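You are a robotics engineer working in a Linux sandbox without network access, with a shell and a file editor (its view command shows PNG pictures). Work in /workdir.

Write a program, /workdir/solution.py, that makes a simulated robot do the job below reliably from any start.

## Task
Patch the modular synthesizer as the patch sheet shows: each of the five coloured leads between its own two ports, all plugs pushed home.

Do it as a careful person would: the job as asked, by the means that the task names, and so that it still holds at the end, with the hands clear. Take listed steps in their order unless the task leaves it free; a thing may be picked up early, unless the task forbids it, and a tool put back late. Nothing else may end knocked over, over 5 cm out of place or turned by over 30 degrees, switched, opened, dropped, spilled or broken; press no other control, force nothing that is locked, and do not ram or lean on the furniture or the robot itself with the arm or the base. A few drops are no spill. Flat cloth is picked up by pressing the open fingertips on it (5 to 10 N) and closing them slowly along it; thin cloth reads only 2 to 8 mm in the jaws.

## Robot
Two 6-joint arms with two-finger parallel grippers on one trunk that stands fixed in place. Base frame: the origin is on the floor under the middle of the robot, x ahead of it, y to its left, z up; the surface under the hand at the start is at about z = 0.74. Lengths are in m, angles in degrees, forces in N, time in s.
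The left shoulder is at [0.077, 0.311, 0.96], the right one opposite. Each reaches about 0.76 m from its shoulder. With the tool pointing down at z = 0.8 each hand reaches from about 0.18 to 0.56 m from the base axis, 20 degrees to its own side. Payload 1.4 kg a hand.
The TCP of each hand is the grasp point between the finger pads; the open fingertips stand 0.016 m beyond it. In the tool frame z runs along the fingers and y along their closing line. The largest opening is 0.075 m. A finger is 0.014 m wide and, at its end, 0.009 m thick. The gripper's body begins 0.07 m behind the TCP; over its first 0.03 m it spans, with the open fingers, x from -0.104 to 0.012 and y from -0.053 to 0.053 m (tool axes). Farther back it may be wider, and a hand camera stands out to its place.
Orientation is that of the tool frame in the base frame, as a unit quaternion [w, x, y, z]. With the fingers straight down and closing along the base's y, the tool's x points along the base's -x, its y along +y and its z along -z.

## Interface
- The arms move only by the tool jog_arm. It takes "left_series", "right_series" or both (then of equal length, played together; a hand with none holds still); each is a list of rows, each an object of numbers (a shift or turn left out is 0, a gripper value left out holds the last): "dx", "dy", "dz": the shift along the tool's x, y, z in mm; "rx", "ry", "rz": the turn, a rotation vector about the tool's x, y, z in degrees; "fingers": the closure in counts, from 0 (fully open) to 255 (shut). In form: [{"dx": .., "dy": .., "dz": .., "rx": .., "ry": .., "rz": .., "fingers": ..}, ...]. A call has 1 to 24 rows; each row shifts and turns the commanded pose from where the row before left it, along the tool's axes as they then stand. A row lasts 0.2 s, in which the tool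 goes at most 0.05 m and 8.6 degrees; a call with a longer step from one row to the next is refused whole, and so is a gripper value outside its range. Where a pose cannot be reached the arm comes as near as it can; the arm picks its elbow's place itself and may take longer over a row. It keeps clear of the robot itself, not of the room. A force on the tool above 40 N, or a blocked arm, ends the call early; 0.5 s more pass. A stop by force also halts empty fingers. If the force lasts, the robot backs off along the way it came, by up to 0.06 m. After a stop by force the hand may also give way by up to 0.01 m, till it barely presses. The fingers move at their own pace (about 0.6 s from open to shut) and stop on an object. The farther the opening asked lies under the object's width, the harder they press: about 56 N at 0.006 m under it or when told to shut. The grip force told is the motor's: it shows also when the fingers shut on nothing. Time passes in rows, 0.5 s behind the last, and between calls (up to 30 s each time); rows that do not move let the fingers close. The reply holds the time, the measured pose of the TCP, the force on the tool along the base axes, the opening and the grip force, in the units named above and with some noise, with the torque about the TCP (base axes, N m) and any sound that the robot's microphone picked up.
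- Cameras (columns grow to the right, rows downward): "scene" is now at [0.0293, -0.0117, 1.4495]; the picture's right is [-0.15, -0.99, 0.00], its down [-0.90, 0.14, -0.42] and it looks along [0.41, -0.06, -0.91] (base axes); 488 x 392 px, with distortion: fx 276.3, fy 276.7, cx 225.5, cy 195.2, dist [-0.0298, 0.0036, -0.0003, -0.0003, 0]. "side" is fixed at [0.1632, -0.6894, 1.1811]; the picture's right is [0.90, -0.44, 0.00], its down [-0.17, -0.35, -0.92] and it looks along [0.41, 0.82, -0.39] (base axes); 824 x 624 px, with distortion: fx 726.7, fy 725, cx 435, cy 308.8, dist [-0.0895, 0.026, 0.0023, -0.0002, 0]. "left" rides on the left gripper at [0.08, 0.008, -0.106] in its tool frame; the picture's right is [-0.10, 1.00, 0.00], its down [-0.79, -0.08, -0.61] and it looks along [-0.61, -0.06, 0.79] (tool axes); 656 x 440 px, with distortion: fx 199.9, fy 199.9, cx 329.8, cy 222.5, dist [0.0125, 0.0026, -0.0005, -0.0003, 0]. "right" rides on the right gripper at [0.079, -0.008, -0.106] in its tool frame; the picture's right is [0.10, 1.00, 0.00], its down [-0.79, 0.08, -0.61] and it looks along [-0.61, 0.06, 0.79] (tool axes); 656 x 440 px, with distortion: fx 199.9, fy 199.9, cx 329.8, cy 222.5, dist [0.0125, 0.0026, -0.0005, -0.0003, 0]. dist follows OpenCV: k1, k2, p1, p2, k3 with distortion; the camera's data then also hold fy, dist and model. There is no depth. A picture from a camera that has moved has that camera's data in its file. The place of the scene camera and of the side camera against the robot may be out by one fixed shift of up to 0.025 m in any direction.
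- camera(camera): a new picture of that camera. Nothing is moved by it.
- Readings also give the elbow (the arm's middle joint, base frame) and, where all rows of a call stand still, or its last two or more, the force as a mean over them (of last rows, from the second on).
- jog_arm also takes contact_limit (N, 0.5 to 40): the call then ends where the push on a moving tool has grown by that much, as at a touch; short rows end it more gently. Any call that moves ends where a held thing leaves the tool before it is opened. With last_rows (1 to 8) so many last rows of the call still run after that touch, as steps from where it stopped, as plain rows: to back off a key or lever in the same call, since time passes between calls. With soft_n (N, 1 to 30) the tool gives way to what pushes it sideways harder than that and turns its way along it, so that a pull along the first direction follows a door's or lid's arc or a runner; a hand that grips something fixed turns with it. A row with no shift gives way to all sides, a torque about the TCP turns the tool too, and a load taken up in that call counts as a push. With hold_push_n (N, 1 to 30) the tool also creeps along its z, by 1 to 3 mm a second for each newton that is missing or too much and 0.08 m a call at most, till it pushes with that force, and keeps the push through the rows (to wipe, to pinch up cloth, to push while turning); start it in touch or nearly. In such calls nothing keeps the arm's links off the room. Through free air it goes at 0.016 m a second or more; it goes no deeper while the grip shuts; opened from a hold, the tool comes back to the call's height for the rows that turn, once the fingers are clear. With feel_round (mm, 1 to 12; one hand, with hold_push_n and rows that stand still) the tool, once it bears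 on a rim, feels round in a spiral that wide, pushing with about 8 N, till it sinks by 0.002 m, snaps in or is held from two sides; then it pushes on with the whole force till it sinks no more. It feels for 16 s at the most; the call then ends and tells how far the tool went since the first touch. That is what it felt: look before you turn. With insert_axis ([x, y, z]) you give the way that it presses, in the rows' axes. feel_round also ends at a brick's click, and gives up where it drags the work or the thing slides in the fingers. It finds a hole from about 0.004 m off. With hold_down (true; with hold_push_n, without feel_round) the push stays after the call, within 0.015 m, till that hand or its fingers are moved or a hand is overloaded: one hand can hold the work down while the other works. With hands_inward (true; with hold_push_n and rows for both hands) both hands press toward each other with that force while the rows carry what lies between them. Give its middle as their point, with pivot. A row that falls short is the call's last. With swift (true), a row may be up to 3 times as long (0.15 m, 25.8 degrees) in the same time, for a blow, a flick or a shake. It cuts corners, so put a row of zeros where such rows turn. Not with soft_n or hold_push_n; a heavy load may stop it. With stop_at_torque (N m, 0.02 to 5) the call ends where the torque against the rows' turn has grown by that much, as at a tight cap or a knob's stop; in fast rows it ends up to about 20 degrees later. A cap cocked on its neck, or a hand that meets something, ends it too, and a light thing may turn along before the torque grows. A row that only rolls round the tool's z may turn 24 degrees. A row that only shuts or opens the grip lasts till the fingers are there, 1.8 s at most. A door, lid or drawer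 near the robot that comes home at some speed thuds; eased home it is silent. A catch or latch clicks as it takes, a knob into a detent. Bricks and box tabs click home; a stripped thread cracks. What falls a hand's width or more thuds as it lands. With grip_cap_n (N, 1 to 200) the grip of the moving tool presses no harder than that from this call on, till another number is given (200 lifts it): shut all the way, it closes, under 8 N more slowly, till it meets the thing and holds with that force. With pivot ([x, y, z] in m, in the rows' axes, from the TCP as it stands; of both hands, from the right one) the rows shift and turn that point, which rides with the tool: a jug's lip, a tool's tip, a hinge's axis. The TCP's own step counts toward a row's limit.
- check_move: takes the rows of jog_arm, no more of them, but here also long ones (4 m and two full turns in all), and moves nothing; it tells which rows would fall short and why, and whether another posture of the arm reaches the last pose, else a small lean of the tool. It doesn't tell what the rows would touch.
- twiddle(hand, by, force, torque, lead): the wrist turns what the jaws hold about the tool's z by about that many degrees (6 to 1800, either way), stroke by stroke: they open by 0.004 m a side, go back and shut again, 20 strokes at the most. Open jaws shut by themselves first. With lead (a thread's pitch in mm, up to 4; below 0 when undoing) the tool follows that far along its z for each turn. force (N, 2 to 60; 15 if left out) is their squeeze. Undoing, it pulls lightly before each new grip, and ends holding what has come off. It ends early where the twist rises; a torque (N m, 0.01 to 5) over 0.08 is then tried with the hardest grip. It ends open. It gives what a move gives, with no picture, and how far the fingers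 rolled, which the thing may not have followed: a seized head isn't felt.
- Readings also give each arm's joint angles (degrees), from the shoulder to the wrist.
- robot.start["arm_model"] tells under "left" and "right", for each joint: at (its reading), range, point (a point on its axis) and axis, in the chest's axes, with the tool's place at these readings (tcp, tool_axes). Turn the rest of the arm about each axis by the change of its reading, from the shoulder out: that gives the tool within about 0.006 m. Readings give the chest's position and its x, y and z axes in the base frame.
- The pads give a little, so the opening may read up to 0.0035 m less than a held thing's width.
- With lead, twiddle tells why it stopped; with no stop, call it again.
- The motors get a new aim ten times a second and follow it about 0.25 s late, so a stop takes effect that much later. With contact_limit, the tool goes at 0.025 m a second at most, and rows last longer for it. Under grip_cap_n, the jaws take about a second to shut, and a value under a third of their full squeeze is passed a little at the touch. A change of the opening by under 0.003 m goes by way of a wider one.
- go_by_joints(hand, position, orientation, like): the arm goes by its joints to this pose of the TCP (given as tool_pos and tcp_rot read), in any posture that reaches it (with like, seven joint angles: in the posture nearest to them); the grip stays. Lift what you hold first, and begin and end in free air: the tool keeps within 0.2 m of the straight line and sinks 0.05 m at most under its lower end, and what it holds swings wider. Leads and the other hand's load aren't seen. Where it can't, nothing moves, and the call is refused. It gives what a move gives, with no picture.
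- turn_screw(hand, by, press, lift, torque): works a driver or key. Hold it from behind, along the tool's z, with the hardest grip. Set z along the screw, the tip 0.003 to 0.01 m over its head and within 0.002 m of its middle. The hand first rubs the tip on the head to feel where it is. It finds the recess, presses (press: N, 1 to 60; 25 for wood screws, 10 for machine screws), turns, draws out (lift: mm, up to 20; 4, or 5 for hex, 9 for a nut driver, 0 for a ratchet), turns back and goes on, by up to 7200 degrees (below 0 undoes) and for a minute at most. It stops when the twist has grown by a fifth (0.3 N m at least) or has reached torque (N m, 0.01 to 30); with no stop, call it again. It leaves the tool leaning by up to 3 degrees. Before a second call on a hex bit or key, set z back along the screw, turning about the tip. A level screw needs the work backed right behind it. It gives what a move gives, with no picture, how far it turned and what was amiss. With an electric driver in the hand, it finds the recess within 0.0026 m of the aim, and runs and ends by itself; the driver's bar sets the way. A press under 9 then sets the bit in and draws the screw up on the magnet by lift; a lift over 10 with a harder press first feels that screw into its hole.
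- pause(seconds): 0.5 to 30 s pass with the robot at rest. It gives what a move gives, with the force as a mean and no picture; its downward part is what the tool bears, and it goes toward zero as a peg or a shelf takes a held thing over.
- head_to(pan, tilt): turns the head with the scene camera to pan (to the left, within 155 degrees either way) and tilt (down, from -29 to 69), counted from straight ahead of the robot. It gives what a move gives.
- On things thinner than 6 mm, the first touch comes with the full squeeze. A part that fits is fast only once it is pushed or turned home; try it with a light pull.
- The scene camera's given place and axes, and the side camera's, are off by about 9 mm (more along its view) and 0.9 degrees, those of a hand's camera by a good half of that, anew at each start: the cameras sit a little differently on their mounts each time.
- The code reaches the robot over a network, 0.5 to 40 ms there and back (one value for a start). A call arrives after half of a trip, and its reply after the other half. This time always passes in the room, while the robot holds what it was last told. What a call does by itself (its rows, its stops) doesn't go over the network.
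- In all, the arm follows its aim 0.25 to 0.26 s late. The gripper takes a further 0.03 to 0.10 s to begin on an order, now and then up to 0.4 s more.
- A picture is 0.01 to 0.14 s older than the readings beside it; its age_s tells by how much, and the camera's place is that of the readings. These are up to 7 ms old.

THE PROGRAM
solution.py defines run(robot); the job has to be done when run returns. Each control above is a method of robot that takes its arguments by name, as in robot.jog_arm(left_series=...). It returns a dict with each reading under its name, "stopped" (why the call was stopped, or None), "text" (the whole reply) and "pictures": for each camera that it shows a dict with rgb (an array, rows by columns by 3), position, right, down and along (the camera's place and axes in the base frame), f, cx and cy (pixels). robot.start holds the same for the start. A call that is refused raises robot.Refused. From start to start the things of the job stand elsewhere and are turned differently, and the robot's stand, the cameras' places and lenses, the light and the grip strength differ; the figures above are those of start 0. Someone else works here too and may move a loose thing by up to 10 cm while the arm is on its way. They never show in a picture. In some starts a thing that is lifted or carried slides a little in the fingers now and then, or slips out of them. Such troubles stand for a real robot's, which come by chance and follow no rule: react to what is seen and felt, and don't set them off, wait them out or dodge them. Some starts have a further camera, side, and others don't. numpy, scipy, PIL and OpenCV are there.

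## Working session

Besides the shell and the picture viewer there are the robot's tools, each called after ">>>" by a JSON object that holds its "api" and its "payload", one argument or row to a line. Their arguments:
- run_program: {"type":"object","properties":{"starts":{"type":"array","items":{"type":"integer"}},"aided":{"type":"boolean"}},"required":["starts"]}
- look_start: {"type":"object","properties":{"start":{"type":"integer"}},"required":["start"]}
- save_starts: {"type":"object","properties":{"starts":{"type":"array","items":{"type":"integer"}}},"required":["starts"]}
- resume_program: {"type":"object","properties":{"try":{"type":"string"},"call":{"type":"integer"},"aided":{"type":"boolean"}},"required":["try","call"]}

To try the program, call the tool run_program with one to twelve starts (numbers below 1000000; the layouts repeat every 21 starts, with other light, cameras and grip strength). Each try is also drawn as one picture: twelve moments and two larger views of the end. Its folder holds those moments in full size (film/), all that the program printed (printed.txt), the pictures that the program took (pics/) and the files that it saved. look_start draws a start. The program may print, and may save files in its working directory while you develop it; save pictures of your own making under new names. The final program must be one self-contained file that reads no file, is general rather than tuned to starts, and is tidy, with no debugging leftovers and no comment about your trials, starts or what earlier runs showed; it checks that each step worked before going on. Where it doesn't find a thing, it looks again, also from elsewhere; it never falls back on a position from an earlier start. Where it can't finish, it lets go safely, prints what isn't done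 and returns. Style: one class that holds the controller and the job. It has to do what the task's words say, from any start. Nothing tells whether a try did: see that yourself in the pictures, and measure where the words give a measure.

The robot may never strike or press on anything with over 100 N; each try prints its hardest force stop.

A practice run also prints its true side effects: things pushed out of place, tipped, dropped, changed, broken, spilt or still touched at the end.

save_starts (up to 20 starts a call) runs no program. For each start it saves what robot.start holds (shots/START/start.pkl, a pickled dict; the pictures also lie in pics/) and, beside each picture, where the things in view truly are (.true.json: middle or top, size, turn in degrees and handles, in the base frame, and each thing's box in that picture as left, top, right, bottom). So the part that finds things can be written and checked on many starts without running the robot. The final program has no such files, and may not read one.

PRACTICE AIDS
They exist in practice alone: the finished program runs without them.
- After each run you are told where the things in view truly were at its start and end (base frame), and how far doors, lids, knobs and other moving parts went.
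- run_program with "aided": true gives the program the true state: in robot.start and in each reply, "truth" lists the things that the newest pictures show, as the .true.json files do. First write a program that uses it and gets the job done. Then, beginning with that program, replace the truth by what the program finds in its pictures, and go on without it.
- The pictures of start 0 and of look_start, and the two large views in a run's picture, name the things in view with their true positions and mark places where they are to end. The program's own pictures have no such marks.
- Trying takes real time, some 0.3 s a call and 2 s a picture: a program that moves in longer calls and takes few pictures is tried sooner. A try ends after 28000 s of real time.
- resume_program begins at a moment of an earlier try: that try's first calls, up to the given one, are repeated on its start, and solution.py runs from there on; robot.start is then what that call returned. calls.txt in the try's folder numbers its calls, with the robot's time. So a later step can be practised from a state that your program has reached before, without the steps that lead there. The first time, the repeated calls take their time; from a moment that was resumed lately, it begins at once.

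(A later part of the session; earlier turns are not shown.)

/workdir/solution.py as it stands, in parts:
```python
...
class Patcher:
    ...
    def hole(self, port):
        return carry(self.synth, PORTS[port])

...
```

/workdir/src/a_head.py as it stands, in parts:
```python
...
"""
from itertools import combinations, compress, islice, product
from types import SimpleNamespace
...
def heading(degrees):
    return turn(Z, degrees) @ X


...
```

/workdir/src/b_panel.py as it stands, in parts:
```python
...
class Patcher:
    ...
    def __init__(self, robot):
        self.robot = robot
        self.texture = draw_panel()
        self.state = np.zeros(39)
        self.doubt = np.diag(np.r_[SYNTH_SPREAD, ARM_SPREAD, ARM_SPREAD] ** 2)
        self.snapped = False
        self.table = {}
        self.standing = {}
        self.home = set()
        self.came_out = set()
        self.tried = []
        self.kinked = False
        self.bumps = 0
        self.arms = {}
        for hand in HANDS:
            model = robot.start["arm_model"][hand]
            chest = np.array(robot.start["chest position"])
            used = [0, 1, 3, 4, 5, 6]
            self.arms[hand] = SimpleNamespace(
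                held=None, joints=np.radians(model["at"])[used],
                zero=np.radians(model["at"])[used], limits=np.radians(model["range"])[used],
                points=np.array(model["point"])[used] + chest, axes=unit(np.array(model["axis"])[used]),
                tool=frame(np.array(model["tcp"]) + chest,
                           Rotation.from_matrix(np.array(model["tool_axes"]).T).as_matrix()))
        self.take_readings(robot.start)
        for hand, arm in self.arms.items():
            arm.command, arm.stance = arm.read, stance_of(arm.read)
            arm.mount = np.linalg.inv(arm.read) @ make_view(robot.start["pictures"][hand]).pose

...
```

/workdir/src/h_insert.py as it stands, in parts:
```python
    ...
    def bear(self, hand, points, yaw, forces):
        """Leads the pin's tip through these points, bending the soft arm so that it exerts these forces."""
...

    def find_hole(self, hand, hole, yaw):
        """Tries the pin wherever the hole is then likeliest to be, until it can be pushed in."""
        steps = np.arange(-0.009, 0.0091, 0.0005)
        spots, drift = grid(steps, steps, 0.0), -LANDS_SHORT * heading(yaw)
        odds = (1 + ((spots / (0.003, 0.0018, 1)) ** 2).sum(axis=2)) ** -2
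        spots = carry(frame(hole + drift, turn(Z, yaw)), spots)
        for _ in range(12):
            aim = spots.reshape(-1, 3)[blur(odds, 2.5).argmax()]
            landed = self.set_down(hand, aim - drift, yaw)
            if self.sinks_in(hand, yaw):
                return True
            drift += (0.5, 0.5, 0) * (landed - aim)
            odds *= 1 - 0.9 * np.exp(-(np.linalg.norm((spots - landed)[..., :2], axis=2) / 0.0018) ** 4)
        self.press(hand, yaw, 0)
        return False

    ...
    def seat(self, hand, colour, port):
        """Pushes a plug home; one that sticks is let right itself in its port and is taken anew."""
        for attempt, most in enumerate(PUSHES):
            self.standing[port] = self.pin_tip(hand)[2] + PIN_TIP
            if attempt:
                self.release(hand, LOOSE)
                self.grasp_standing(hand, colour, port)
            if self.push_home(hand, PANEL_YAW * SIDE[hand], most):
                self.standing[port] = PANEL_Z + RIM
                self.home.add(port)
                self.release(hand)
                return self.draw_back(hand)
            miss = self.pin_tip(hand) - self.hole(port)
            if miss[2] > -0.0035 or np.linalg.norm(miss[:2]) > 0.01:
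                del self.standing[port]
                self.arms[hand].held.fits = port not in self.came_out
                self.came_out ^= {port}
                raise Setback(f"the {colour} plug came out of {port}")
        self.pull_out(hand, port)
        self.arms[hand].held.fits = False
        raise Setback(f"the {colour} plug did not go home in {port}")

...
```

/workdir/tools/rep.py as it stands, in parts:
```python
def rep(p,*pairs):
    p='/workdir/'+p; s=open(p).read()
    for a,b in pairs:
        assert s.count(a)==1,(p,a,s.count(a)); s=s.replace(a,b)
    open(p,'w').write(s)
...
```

```bash
cd /workdir; cat tools/rep.py; cat tools/devhead.py; cat e14.py; cat lg.sh lw.sh
```

```text
def rep(p,*pairs):
    p='/workdir/'+p; s=open(p).read()
    for a,b in pairs:
        assert s.count(a)==1,(p,a,s.count(a)); s=s.replace(a,b)
    open(p,'w').write(s)
def between(p,a,b,new):
    p='/workdir/'+p; s=open(p).read(); i=s.index(a); j=s.index(b,i+1) if b else len(s); open(p,'w').write(s[:i]+new+s[j:])

import pickle
np.set_printoptions(precision=4,suppress=True,linewidth=200)
LOG=open('log.txt','w')
def log(*a): print(*a,file=LOG,flush=True)
class Spy:
    def __init__(s,robot): s.r=robot; s.start=robot.start; s.Refused=robot.Refused; s.calls=0; s.time=0; s.most=2; s.cut=130
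    def __getattr__(s,n):
        f=getattr(s.r,n)
        def g(**k):
            r=f(**k); s.calls+=1; s.last=r; s.time=r.get('time',s.time)
            if r.get('stopped'):
                b='was blocked' in r['stopped']; log('  block' if b else '  STOP',s.calls,r['stopped'][11:30] if b else r['stopped'][:150]); s.stops=s.__dict__.get('stops',0)+(not b)
                if s.stops>=s.most: raise SystemError('stops')
            if n!='camera':
              for l in r['text'].split('\n'):
                if l and not l.startswith(('time','left_','right_','chest','head ','stops so','truth','stopped in')) and 'joints allow' not in l: log('  >',s.calls,l[:s.cut])
            return r
        return g
class Dev(Patcher):
    aim=np.zeros(3); n=0; tag=''; truth=None; synth_true=None
    def picture(s,cam):
        v=Patcher.picture(s,cam); r=s.robot.last; P=dict(r['pictures'][cam]); s.truth=P['truth']=r.get('truth')
        for t in s.truth or []:
            if t['name']=='modular synthesizer': s.synth_true=frame([*t['centre'][:2],PANEL_Z],turn(Z,t['yaw']+90))
        s.name=f"{s.n:03d}_{cam}_{s.tag or s.robot.calls}"; s.n+=1; P['synth_true']=s.synth_true; P['call']=s.robot.calls; s.P=P
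        cv2.imwrite(s.name+'.png',P['rgb'][...,::-1]); s.dump(); return v
    def dump(s):
        P={k:v for k,v in s.P.items() if k!='rgb'}; P['ctl']=s.ctl(); pickle.dump(P,open(s.name+'.pkl','wb'))
    def ctl(s): return {k:v for k,v in s.__dict__.items() if k not in('robot','texture','P','truth')}
    def place_view(s,h,v,*a):
        T0=np.linalg.inv(s.synth)@s.pose(h); v=Patcher.place_view(s,h,v,*a); t=twist_between(T0,np.linalg.inv(s.synth)@s.pose(h))
        log('  look',s.name,len(v.marks.points) if v.marks else None,round(float(getattr(v,'surprise',-1)),1),(t[:3]*1000).round(1)); s.dump(); return v
    def plugs(s,col):
        M=s.synth@np.linalg.inv(s.synth_true) if s.synth_true is not None else np.eye(4); out=[]
        for t in s.truth:
            if t['name']==col+' plug':
                a=np.radians(t['tilt']); out.append((carry(M,t['centre']),M[:3,:3]@(heading(t['yaw']+90)*np.sin(a)-Z*np.cos(a))))
        return out
    def snap(s,cam,tag):
        s.tag=tag
        try: v=s.look(cam) if cam in HANDS else s.picture(cam)
        except s.robot.Refused: v=None
        s.tag=''; return v
    def settle(s,h,*a):
        e=lambda: ((s.pose(h)[:3,3]-s.arms[h].stance[:3])*1000).round(1); a0=e(); c=s.robot.calls; r=Patcher.settle(s,h,*a); log('  settle',h,a0,'->',e(),s.robot.calls-c); return r
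    def err(s,col,P,ref=None):
        pl=s.plugs(col) if s.truth else []
        if not pl or P is None: return '-'
        c,a=min(pl,key=lambda p:np.linalg.norm(p[0]-P[:3,3])); f=heading(bearing(P[:3,0] if abs(P[2,2])>.6 else P[:3,2]))
        return f"{((P[:3,3]-c)*1000@np.c_[f,np.cross(Z,f),Z]).round(1)} tilt {np.degrees(np.arccos(np.clip(-P[2,2],-1,1))):.0f}/{np.degrees(np.arccos(np.clip(-a[2],-1,1))):.0f}"
    def find_lying(s,v,col):
        r=Patcher.find_lying(s,v,col); log('lying',s.name,[(s.err(col,p),round(float(q),2)) for p,q in r]); return r
    def choose_plug(s,col):
        r=Patcher.choose_plug(s,col); log('chosen',r.hand,r.turned,r.behind,r.stance[4],round(float(r.cost),2),(r.plug[:2,3]*1000).round(),round(bearing(r.plug[:3,2]))); return r
    def advance(s,col):
        s.mark('advance '+col)
        try: Patcher.advance(s,col)
        except Setback as e:
            log('SETBACK',s.robot.calls,e); s.snap('side','setback'); s.snap('scene','setback'); s.setbacks=s.__dict__.get('setbacks',0)+1
            if s.setbacks>=s.most_setbacks: raise SystemError('setbacks')
            raise
    most_setbacks=3
    def refind_plug(s,views,col,guess,*a,**k):
        P,q=Patcher.refind_plug(s,views,col,guess,*a,**k); log('refind',s.name,q.round(2),'moved',round(1000*np.linalg.norm(P[:3,3]-guess[:3,3]),1),'err',s.err(col,P)); return P,q
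    def find_hanging(s,views,col,guess):
        P,q=Patcher.find_hanging(s,views,col,guess); log('hanging',s.name,round(float(q),2),None if P is None else ((P[:3,3]-guess)*1000).round(),'err',s.err(col,P)); return P,q
    def grasp(s,h,P):
        r=Patcher.grasp(s,h,P); a=s.arms[h]; log('grasp',h,a.width,*(((a.held.pose[:3,3]*1000).round(1),round(a.held.slant,1)) if r else ('MISSED',))); return r
    def measure_held(s,h,*a):
        Patcher.measure_held(s,h,*a); a=s.arms[h]; log('held',h,(a.held.pose[:3,3]*1000).round(1),round(a.held.slant,1))
    def rehang(s,*a):
        r=Patcher.rehang(s,*a); log('rehang',r,s.arms[OTHER[a[0]]].stance.round(2)); return r
    def catch(s,h,col,plug,st,w):
        if abs(st[3])!=52 or st[5] or abs(st[4]-61)>8: log('catch',st[3:].round())
        return Patcher.catch(s,h,col,plug,st,w)
    def draw_back(s,h):
        Patcher.draw_back(s,h); log('  drawn',h,s.arms[h].force.round())
    def patch(s,col):
        if s.is_patched(col): return
        Patcher.patch(s,col); s.snap('side','done'+col)
    def check_plugs(s):
        s.mark('check'); Patcher.check_plugs(s); log('checked',len(s.home))
    def press(s,h,yaw,*F):
        r=Patcher.press(s,h,yaw,*F); log('  press',F[-1],((s.pin_tip(h)-s.aim)*1000@turn(Z,yaw)).round(1)); return r
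    def find_hole(s,h,hole,yaw):
        s.aim=hole; s.pecks=0; r=Patcher.find_hole(s,h,hole,yaw); log('hole',h,r,s.pecks); return r
    def set_down(s,h,p,yaw):
        r=Patcher.set_down(s,h,p,yaw); s.pecks+=1; log('  peck',((p-s.aim)*1000@turn(Z,yaw))[:2].round(1),((r-s.aim)*1000@turn(Z,yaw)).round(1)); return r
    def plug_in(s,h,col,port):
        Patcher.plug_in(s,h,col,port); log('plugged',col,h)
    def mark(s,tag): log('==',tag,s.robot.calls,s.robot.time); pickle.dump(s.ctl(),open(f'ctl_{s.robot.calls}.pkl','wb'))
def resume(robot,path):
    s=Dev.__new__(Dev); s.__dict__.update(pickle.load(open('/workdir/runs/'+path,'rb'))); s.robot=Spy(robot); s.texture=draw_panel(); s.n=100
    s.robot.calls=int(path.split('_')[-1][:-4]); return s
def run(robot):
    import traceback
    try:
        s=Dev(Spy(robot)); s.robot.most=10; s.most_setbacks=10; s.work()
    except Exception as e: log(traceback.format_exc()[-500:] if not isinstance(e,SystemError) else 'ABORT')
    print(len(s.home),s.robot.time)
for d in /workdir/runs/$1*; do echo "# $(basename $d)"; grep -v "${2:-look\|settle\|press\|==}" $d/log.txt | sed 's/, array([^)]*)//g; s/ t [0-9.]*//; s/out of reach, approached as far as the arm can://; s/np.float64//g; s/\[ /[/g' | cut -c1-${4:-120} | tr '\n' '|' | tr -s ' ' | cut -c1-${3:-1800}; echo; tail -1 $d/printed.txt | cut -c1-200; done
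# sh lw.sh RUN_startN fromPattern [maxchars] [grep-out]
sed -n "/$2/,\$p" /workdir/runs/$1/log.txt | grep -v "${4:-look\|settle\|press}" | sed 's/np.float64//g; s/\[ */[/g; s/== advance [a-z]* /==/; s/\.\([] ]\)/\1/g; s/_left_/L/; s/_right_/R/; s/ tilt / t/g;s/ moved / m/; s/ err / /' | cut -c1-110 | tr '\n' '|' | tr -s ' ' | cut -c1-${3:-2500}; echo
```

```bash
cd /workdir; cat e21.py; echo ------; cat e20.py; ls tools; ls runs | tail -30
```

```text
class Pinch(Dev):
    testing=False
    def plug_in(s,h,col,port):
        if h=='left' or not s.testing: return Dev.plug_in(s,h,col,port)
        out=[]
        for n,var in enumerate((0,1,2,3,4,5,6,0,1,2,4,6)):
            try: out.append(f'{var}:{s.variant(h,col,port,var,n)}')
            except Setback as e: log('SB',e); break
            if n==7 and all(o.endswith('Y') for o in out): break
        log('RESULT',*out); raise SystemError('end')
    def variant(s,h,col,port,var,n):
        yaw={2:55,3:12}.get(var,32); hole=s.hole(port)
        s.move(pace=0.6,**{h:s.beside(h,port)})
        way={4:Y,5:-X,6:X}.get(var,0*X)
        for back,height,off in ((0.035,0.06,0),(0,0.03,0.02)):
            st=s.upright(h,hole-back*heading(yaw)+height*Z+off*way,yaw)
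            s.move(pace=0.6,**{h:shifted(st,max(PANEL_Z+0.04-s.camera_place(h,st)[2],0)*Z)})
            s.measure_held(h,col,[s.watch_synth(h)],0.01)
        hole=s.hole(port)
        if var==1:
            s.bear(h,[hole+0.01*Z,hole+0.004*Z]+[hole+0.0015*Z+r*heading(a) for a,r in zip(range(0,541,36),[0.003,0.006]+[0.01]*14)],yaw,np.zeros(3))
        if var>3:
            s.bear(h,[hole+k*way+z*Z for k,z in ((.02,.015),(.02,.005),(.02,.002),(.013,.002),(.006,.002),(0,.002),(-.005,.002),(-.01,.002),(-.01,.002))],yaw,np.zeros(3))
        s.snapped=False
        if not s.find_hole(h,hole,yaw): return 'H'
        s.press(h,yaw,*np.linspace(11,22,5)); s.press(h,yaw,4); s.press(h,yaw,0); ok=s.snapped
        if not ok and n<3: s.snap('right','stuck'); s.snap('left','stuck'); s.snap('side','stuck'); log('TRUE',[round(1000*(c[2]-PANEL_Z-RIM),1) for c,_ in s.plugs(col)])
        for force in (3,7,11,14,17,20,23):
            s.press(h,yaw,-force)
            if s.pin_tip(h)[2]>PANEL_Z: break
        s.move(pace=0.5,**{h:s.upright(h,hole+0.07*Z,yaw)})
        return 'Y' if ok else 'n'
def run(robot):
    import traceback
    try:
        s=Pinch(Spy(robot)); s.robot.most=5; s.most_setbacks=5; s.prepare(); s.patch('yellow')
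        for _ in range(6): s.wait(30)
        s.withdraw('yellow'); s.withdraw('yellow'); s.arms['right'].held.fits=False; s.arms['right'].held.slant-=1e-3
        s.testing=True; s.persist(s.advance,'yellow',s.is_patched)
    except Exception as e: log(traceback.format_exc()[-500:] if not isinstance(e,SystemError) else 'ABORT')
    print(len(s.home),s.robot.time)
------
class Faulty(Dev):
    """one plug is secretly left standing high (kind 0) or left out (kind 1); the last check has to find it"""
    struck=False; fake=False
    def setup(s):
        k=int(abs(s.robot.start['pictures']['scene']['rgb'].astype(int).sum())); c,i,s.kind=(('white',1,1),('white',1,0),('white',0,0),('yellow',1,0),('red',1,0),('green',1,0),('blue',0,0),('white',1,1))[k%8]; s.victim=PATCH[c][i]
        log('VICTIM',s.victim,s.kind)
    def sight_plug(s,v,col,port):
        r=Dev.sight_plug(s,v,col,port); s.seen.setdefault(port,[]).append(r); return r
    def check_plugs(s):
        s.seen={}; Dev.check_plugs(s); log('RISES',len(s.seen['FILTER IN']),' | '.join(f'{100*np.max(v):.0f} {100*(np.mean(v,0)[1:].max()-np.mean(v,0)[0]):.0f}' for v in s.seen.values())); s.snap('side','checked')
    def push_home(s,h,yaw,most):
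        if s.fake: s.fake=False; s.press(h,yaw,0); log('FAKED high',round(1000*(s.pin_tip(h)[2]-PANEL_Z),1)); return True
        r=Dev.push_home(s,h,yaw,most); log("push",h,most,r); return r
    def plug_in(s,h,col,port):
        if port==s.victim and not s.struck:
            s.struck=True
            if s.kind:
                s.move(pace=0.6,**{h:s.upright(h,s.hole(port)+(-0.03,-0.03,0.03),PANEL_YAW*SIDE[h])}); s.standing[port]=PANEL_Z+RIM; s.home.add(port)
                s.release(h); s.draw_back(h); log('FAKED out'); return
            s.fake=True
        Dev.plug_in(s,h,col,port)
    def withdraw(s,col):
        s.mark('withdraw '+col)
        try: Dev.withdraw(s,col)
        except Setback as e:
            log('SETBACK',s.robot.calls,e); s.snap('side','setback'); s.snap('scene','setback'); raise
    def let_go(s,col):
        h=s.holders(); Dev.let_go(s,col)
        if h: log('laid',col); s.snap('side','laid'+col)
def run(robot):
    import traceback
    try:
        s=Faulty(Spy(robot)); s.setup(); s.robot.most=10; s.most_setbacks=12; s.work()
    except Exception as e: log(traceback.format_exc()[-500:] if not isinstance(e,SystemError) else 'ABORT')
    print(len(s.home),s.robot.time)
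arm.py
bare0.py
bare1.py
batch.py
batch2.py
cam.py
dev.py
dev2.py
devhead.py
hangs.py
insp0.py
insp1.py
kin.py
mont.py
off.py
pan0.py
pushes.py
regall.py
rep.py
rise0.py
rise1.py
rise2.py
z3.py
zoom.py
043_start166
043_start167
043_start168
043_start170
044_start171
044_start172
044_start173
044_start174
044_start175
044_start176
044_start177
044_start178
044_start179
044_start180
045_start181
045_start182
045_start183
045_start184
045_start185
045_start186
045_start187
045_start188
045_start189
045_start191
046_start171
046_start186
046_start192
046_start193
046_start194
046_start195
```

```bash
cd /workdir; cp -r src src_046; cat > /tmp/ed.py <<'EOF'
exec(open('/workdir/tools/rep.py').read())
rep('src/a_head.py',("from itertools import","from collections import Counter\nfrom itertools import"))
rep('src/b_panel.py',("        self.came_out = set()\n","        self.visits = Counter()\n"))
rep('src/h_insert.py',
("    def find_hole(self, hand, hole, yaw):\n",
'''    def sweep(self, hand, hole, yaw):
        """Circles the pin low over a port, to shove aside a cable that may lie there."""
        ring = [hole + min(0.003 * k, 0.011) * heading(36 * k) + 0.0015 * Z for k in range(1, 17)]
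        self.bear(hand, [hole + 0.01 * Z, hole + 0.004 * Z, *ring], yaw, np.zeros(3))

    def find_hole(self, hand, hole, yaw):
'''),
('''            self.snapped = False
            if not back and self.find_hole(hand, self.hole(port), yaw):
                return self.seat(hand, colour, port)
''','''            if back:
                continue
            self.snapped = False
            self.visits[port] += 1
            if self.visits[port] > 1:
                self.sweep(hand, self.hole(port), yaw)
            if self.find_hole(hand, self.hole(port), yaw):
                return self.seat(hand, colour, port)
'''),
('''                self.arms[hand].held.fits = port not in self.came_out
                self.came_out ^= {port}
''','''                self.arms[hand].held.fits = self.visits[port] % 2 == 1
'''))
EOF
python /tmp/ed.py; cat src/[a-z]_*.py > solution.py; python -m py_compile solution.py; awk 'length>120' solution.py; python -m pyflakes solution.py 2>&1 | head; wc -l solution.py
```

```text
python3.13: No module named pyflakes
1513 solution.py
```

```bash
cd /workdir; cat > tools/unused.py <<'EOF'
import ast,re,sys
s=open('/workdir/solution.py').read(); t=ast.parse(s)
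names=set()
for n in ast.walk(t):
    if isinstance(n,(ast.FunctionDef,ast.ClassDef)): names.add(n.name)
    if isinstance(n,ast.Name) and isinstance(n.ctx,ast.Store): names.add(n.id)
    if isinstance(n,ast.Attribute) and isinstance(n.ctx,ast.Store): names.add(n.attr)
    if isinstance(n,ast.alias): names.add(n.asname or n.name)
    if isinstance(n,ast.arg): names.add(n.arg)
print([x for x in sorted(names) if len(re.findall(r'\b'+re.escape(x)+r'\b',s))<2])
EOF
python tools/unused.py
```

```text
['__init__']
```

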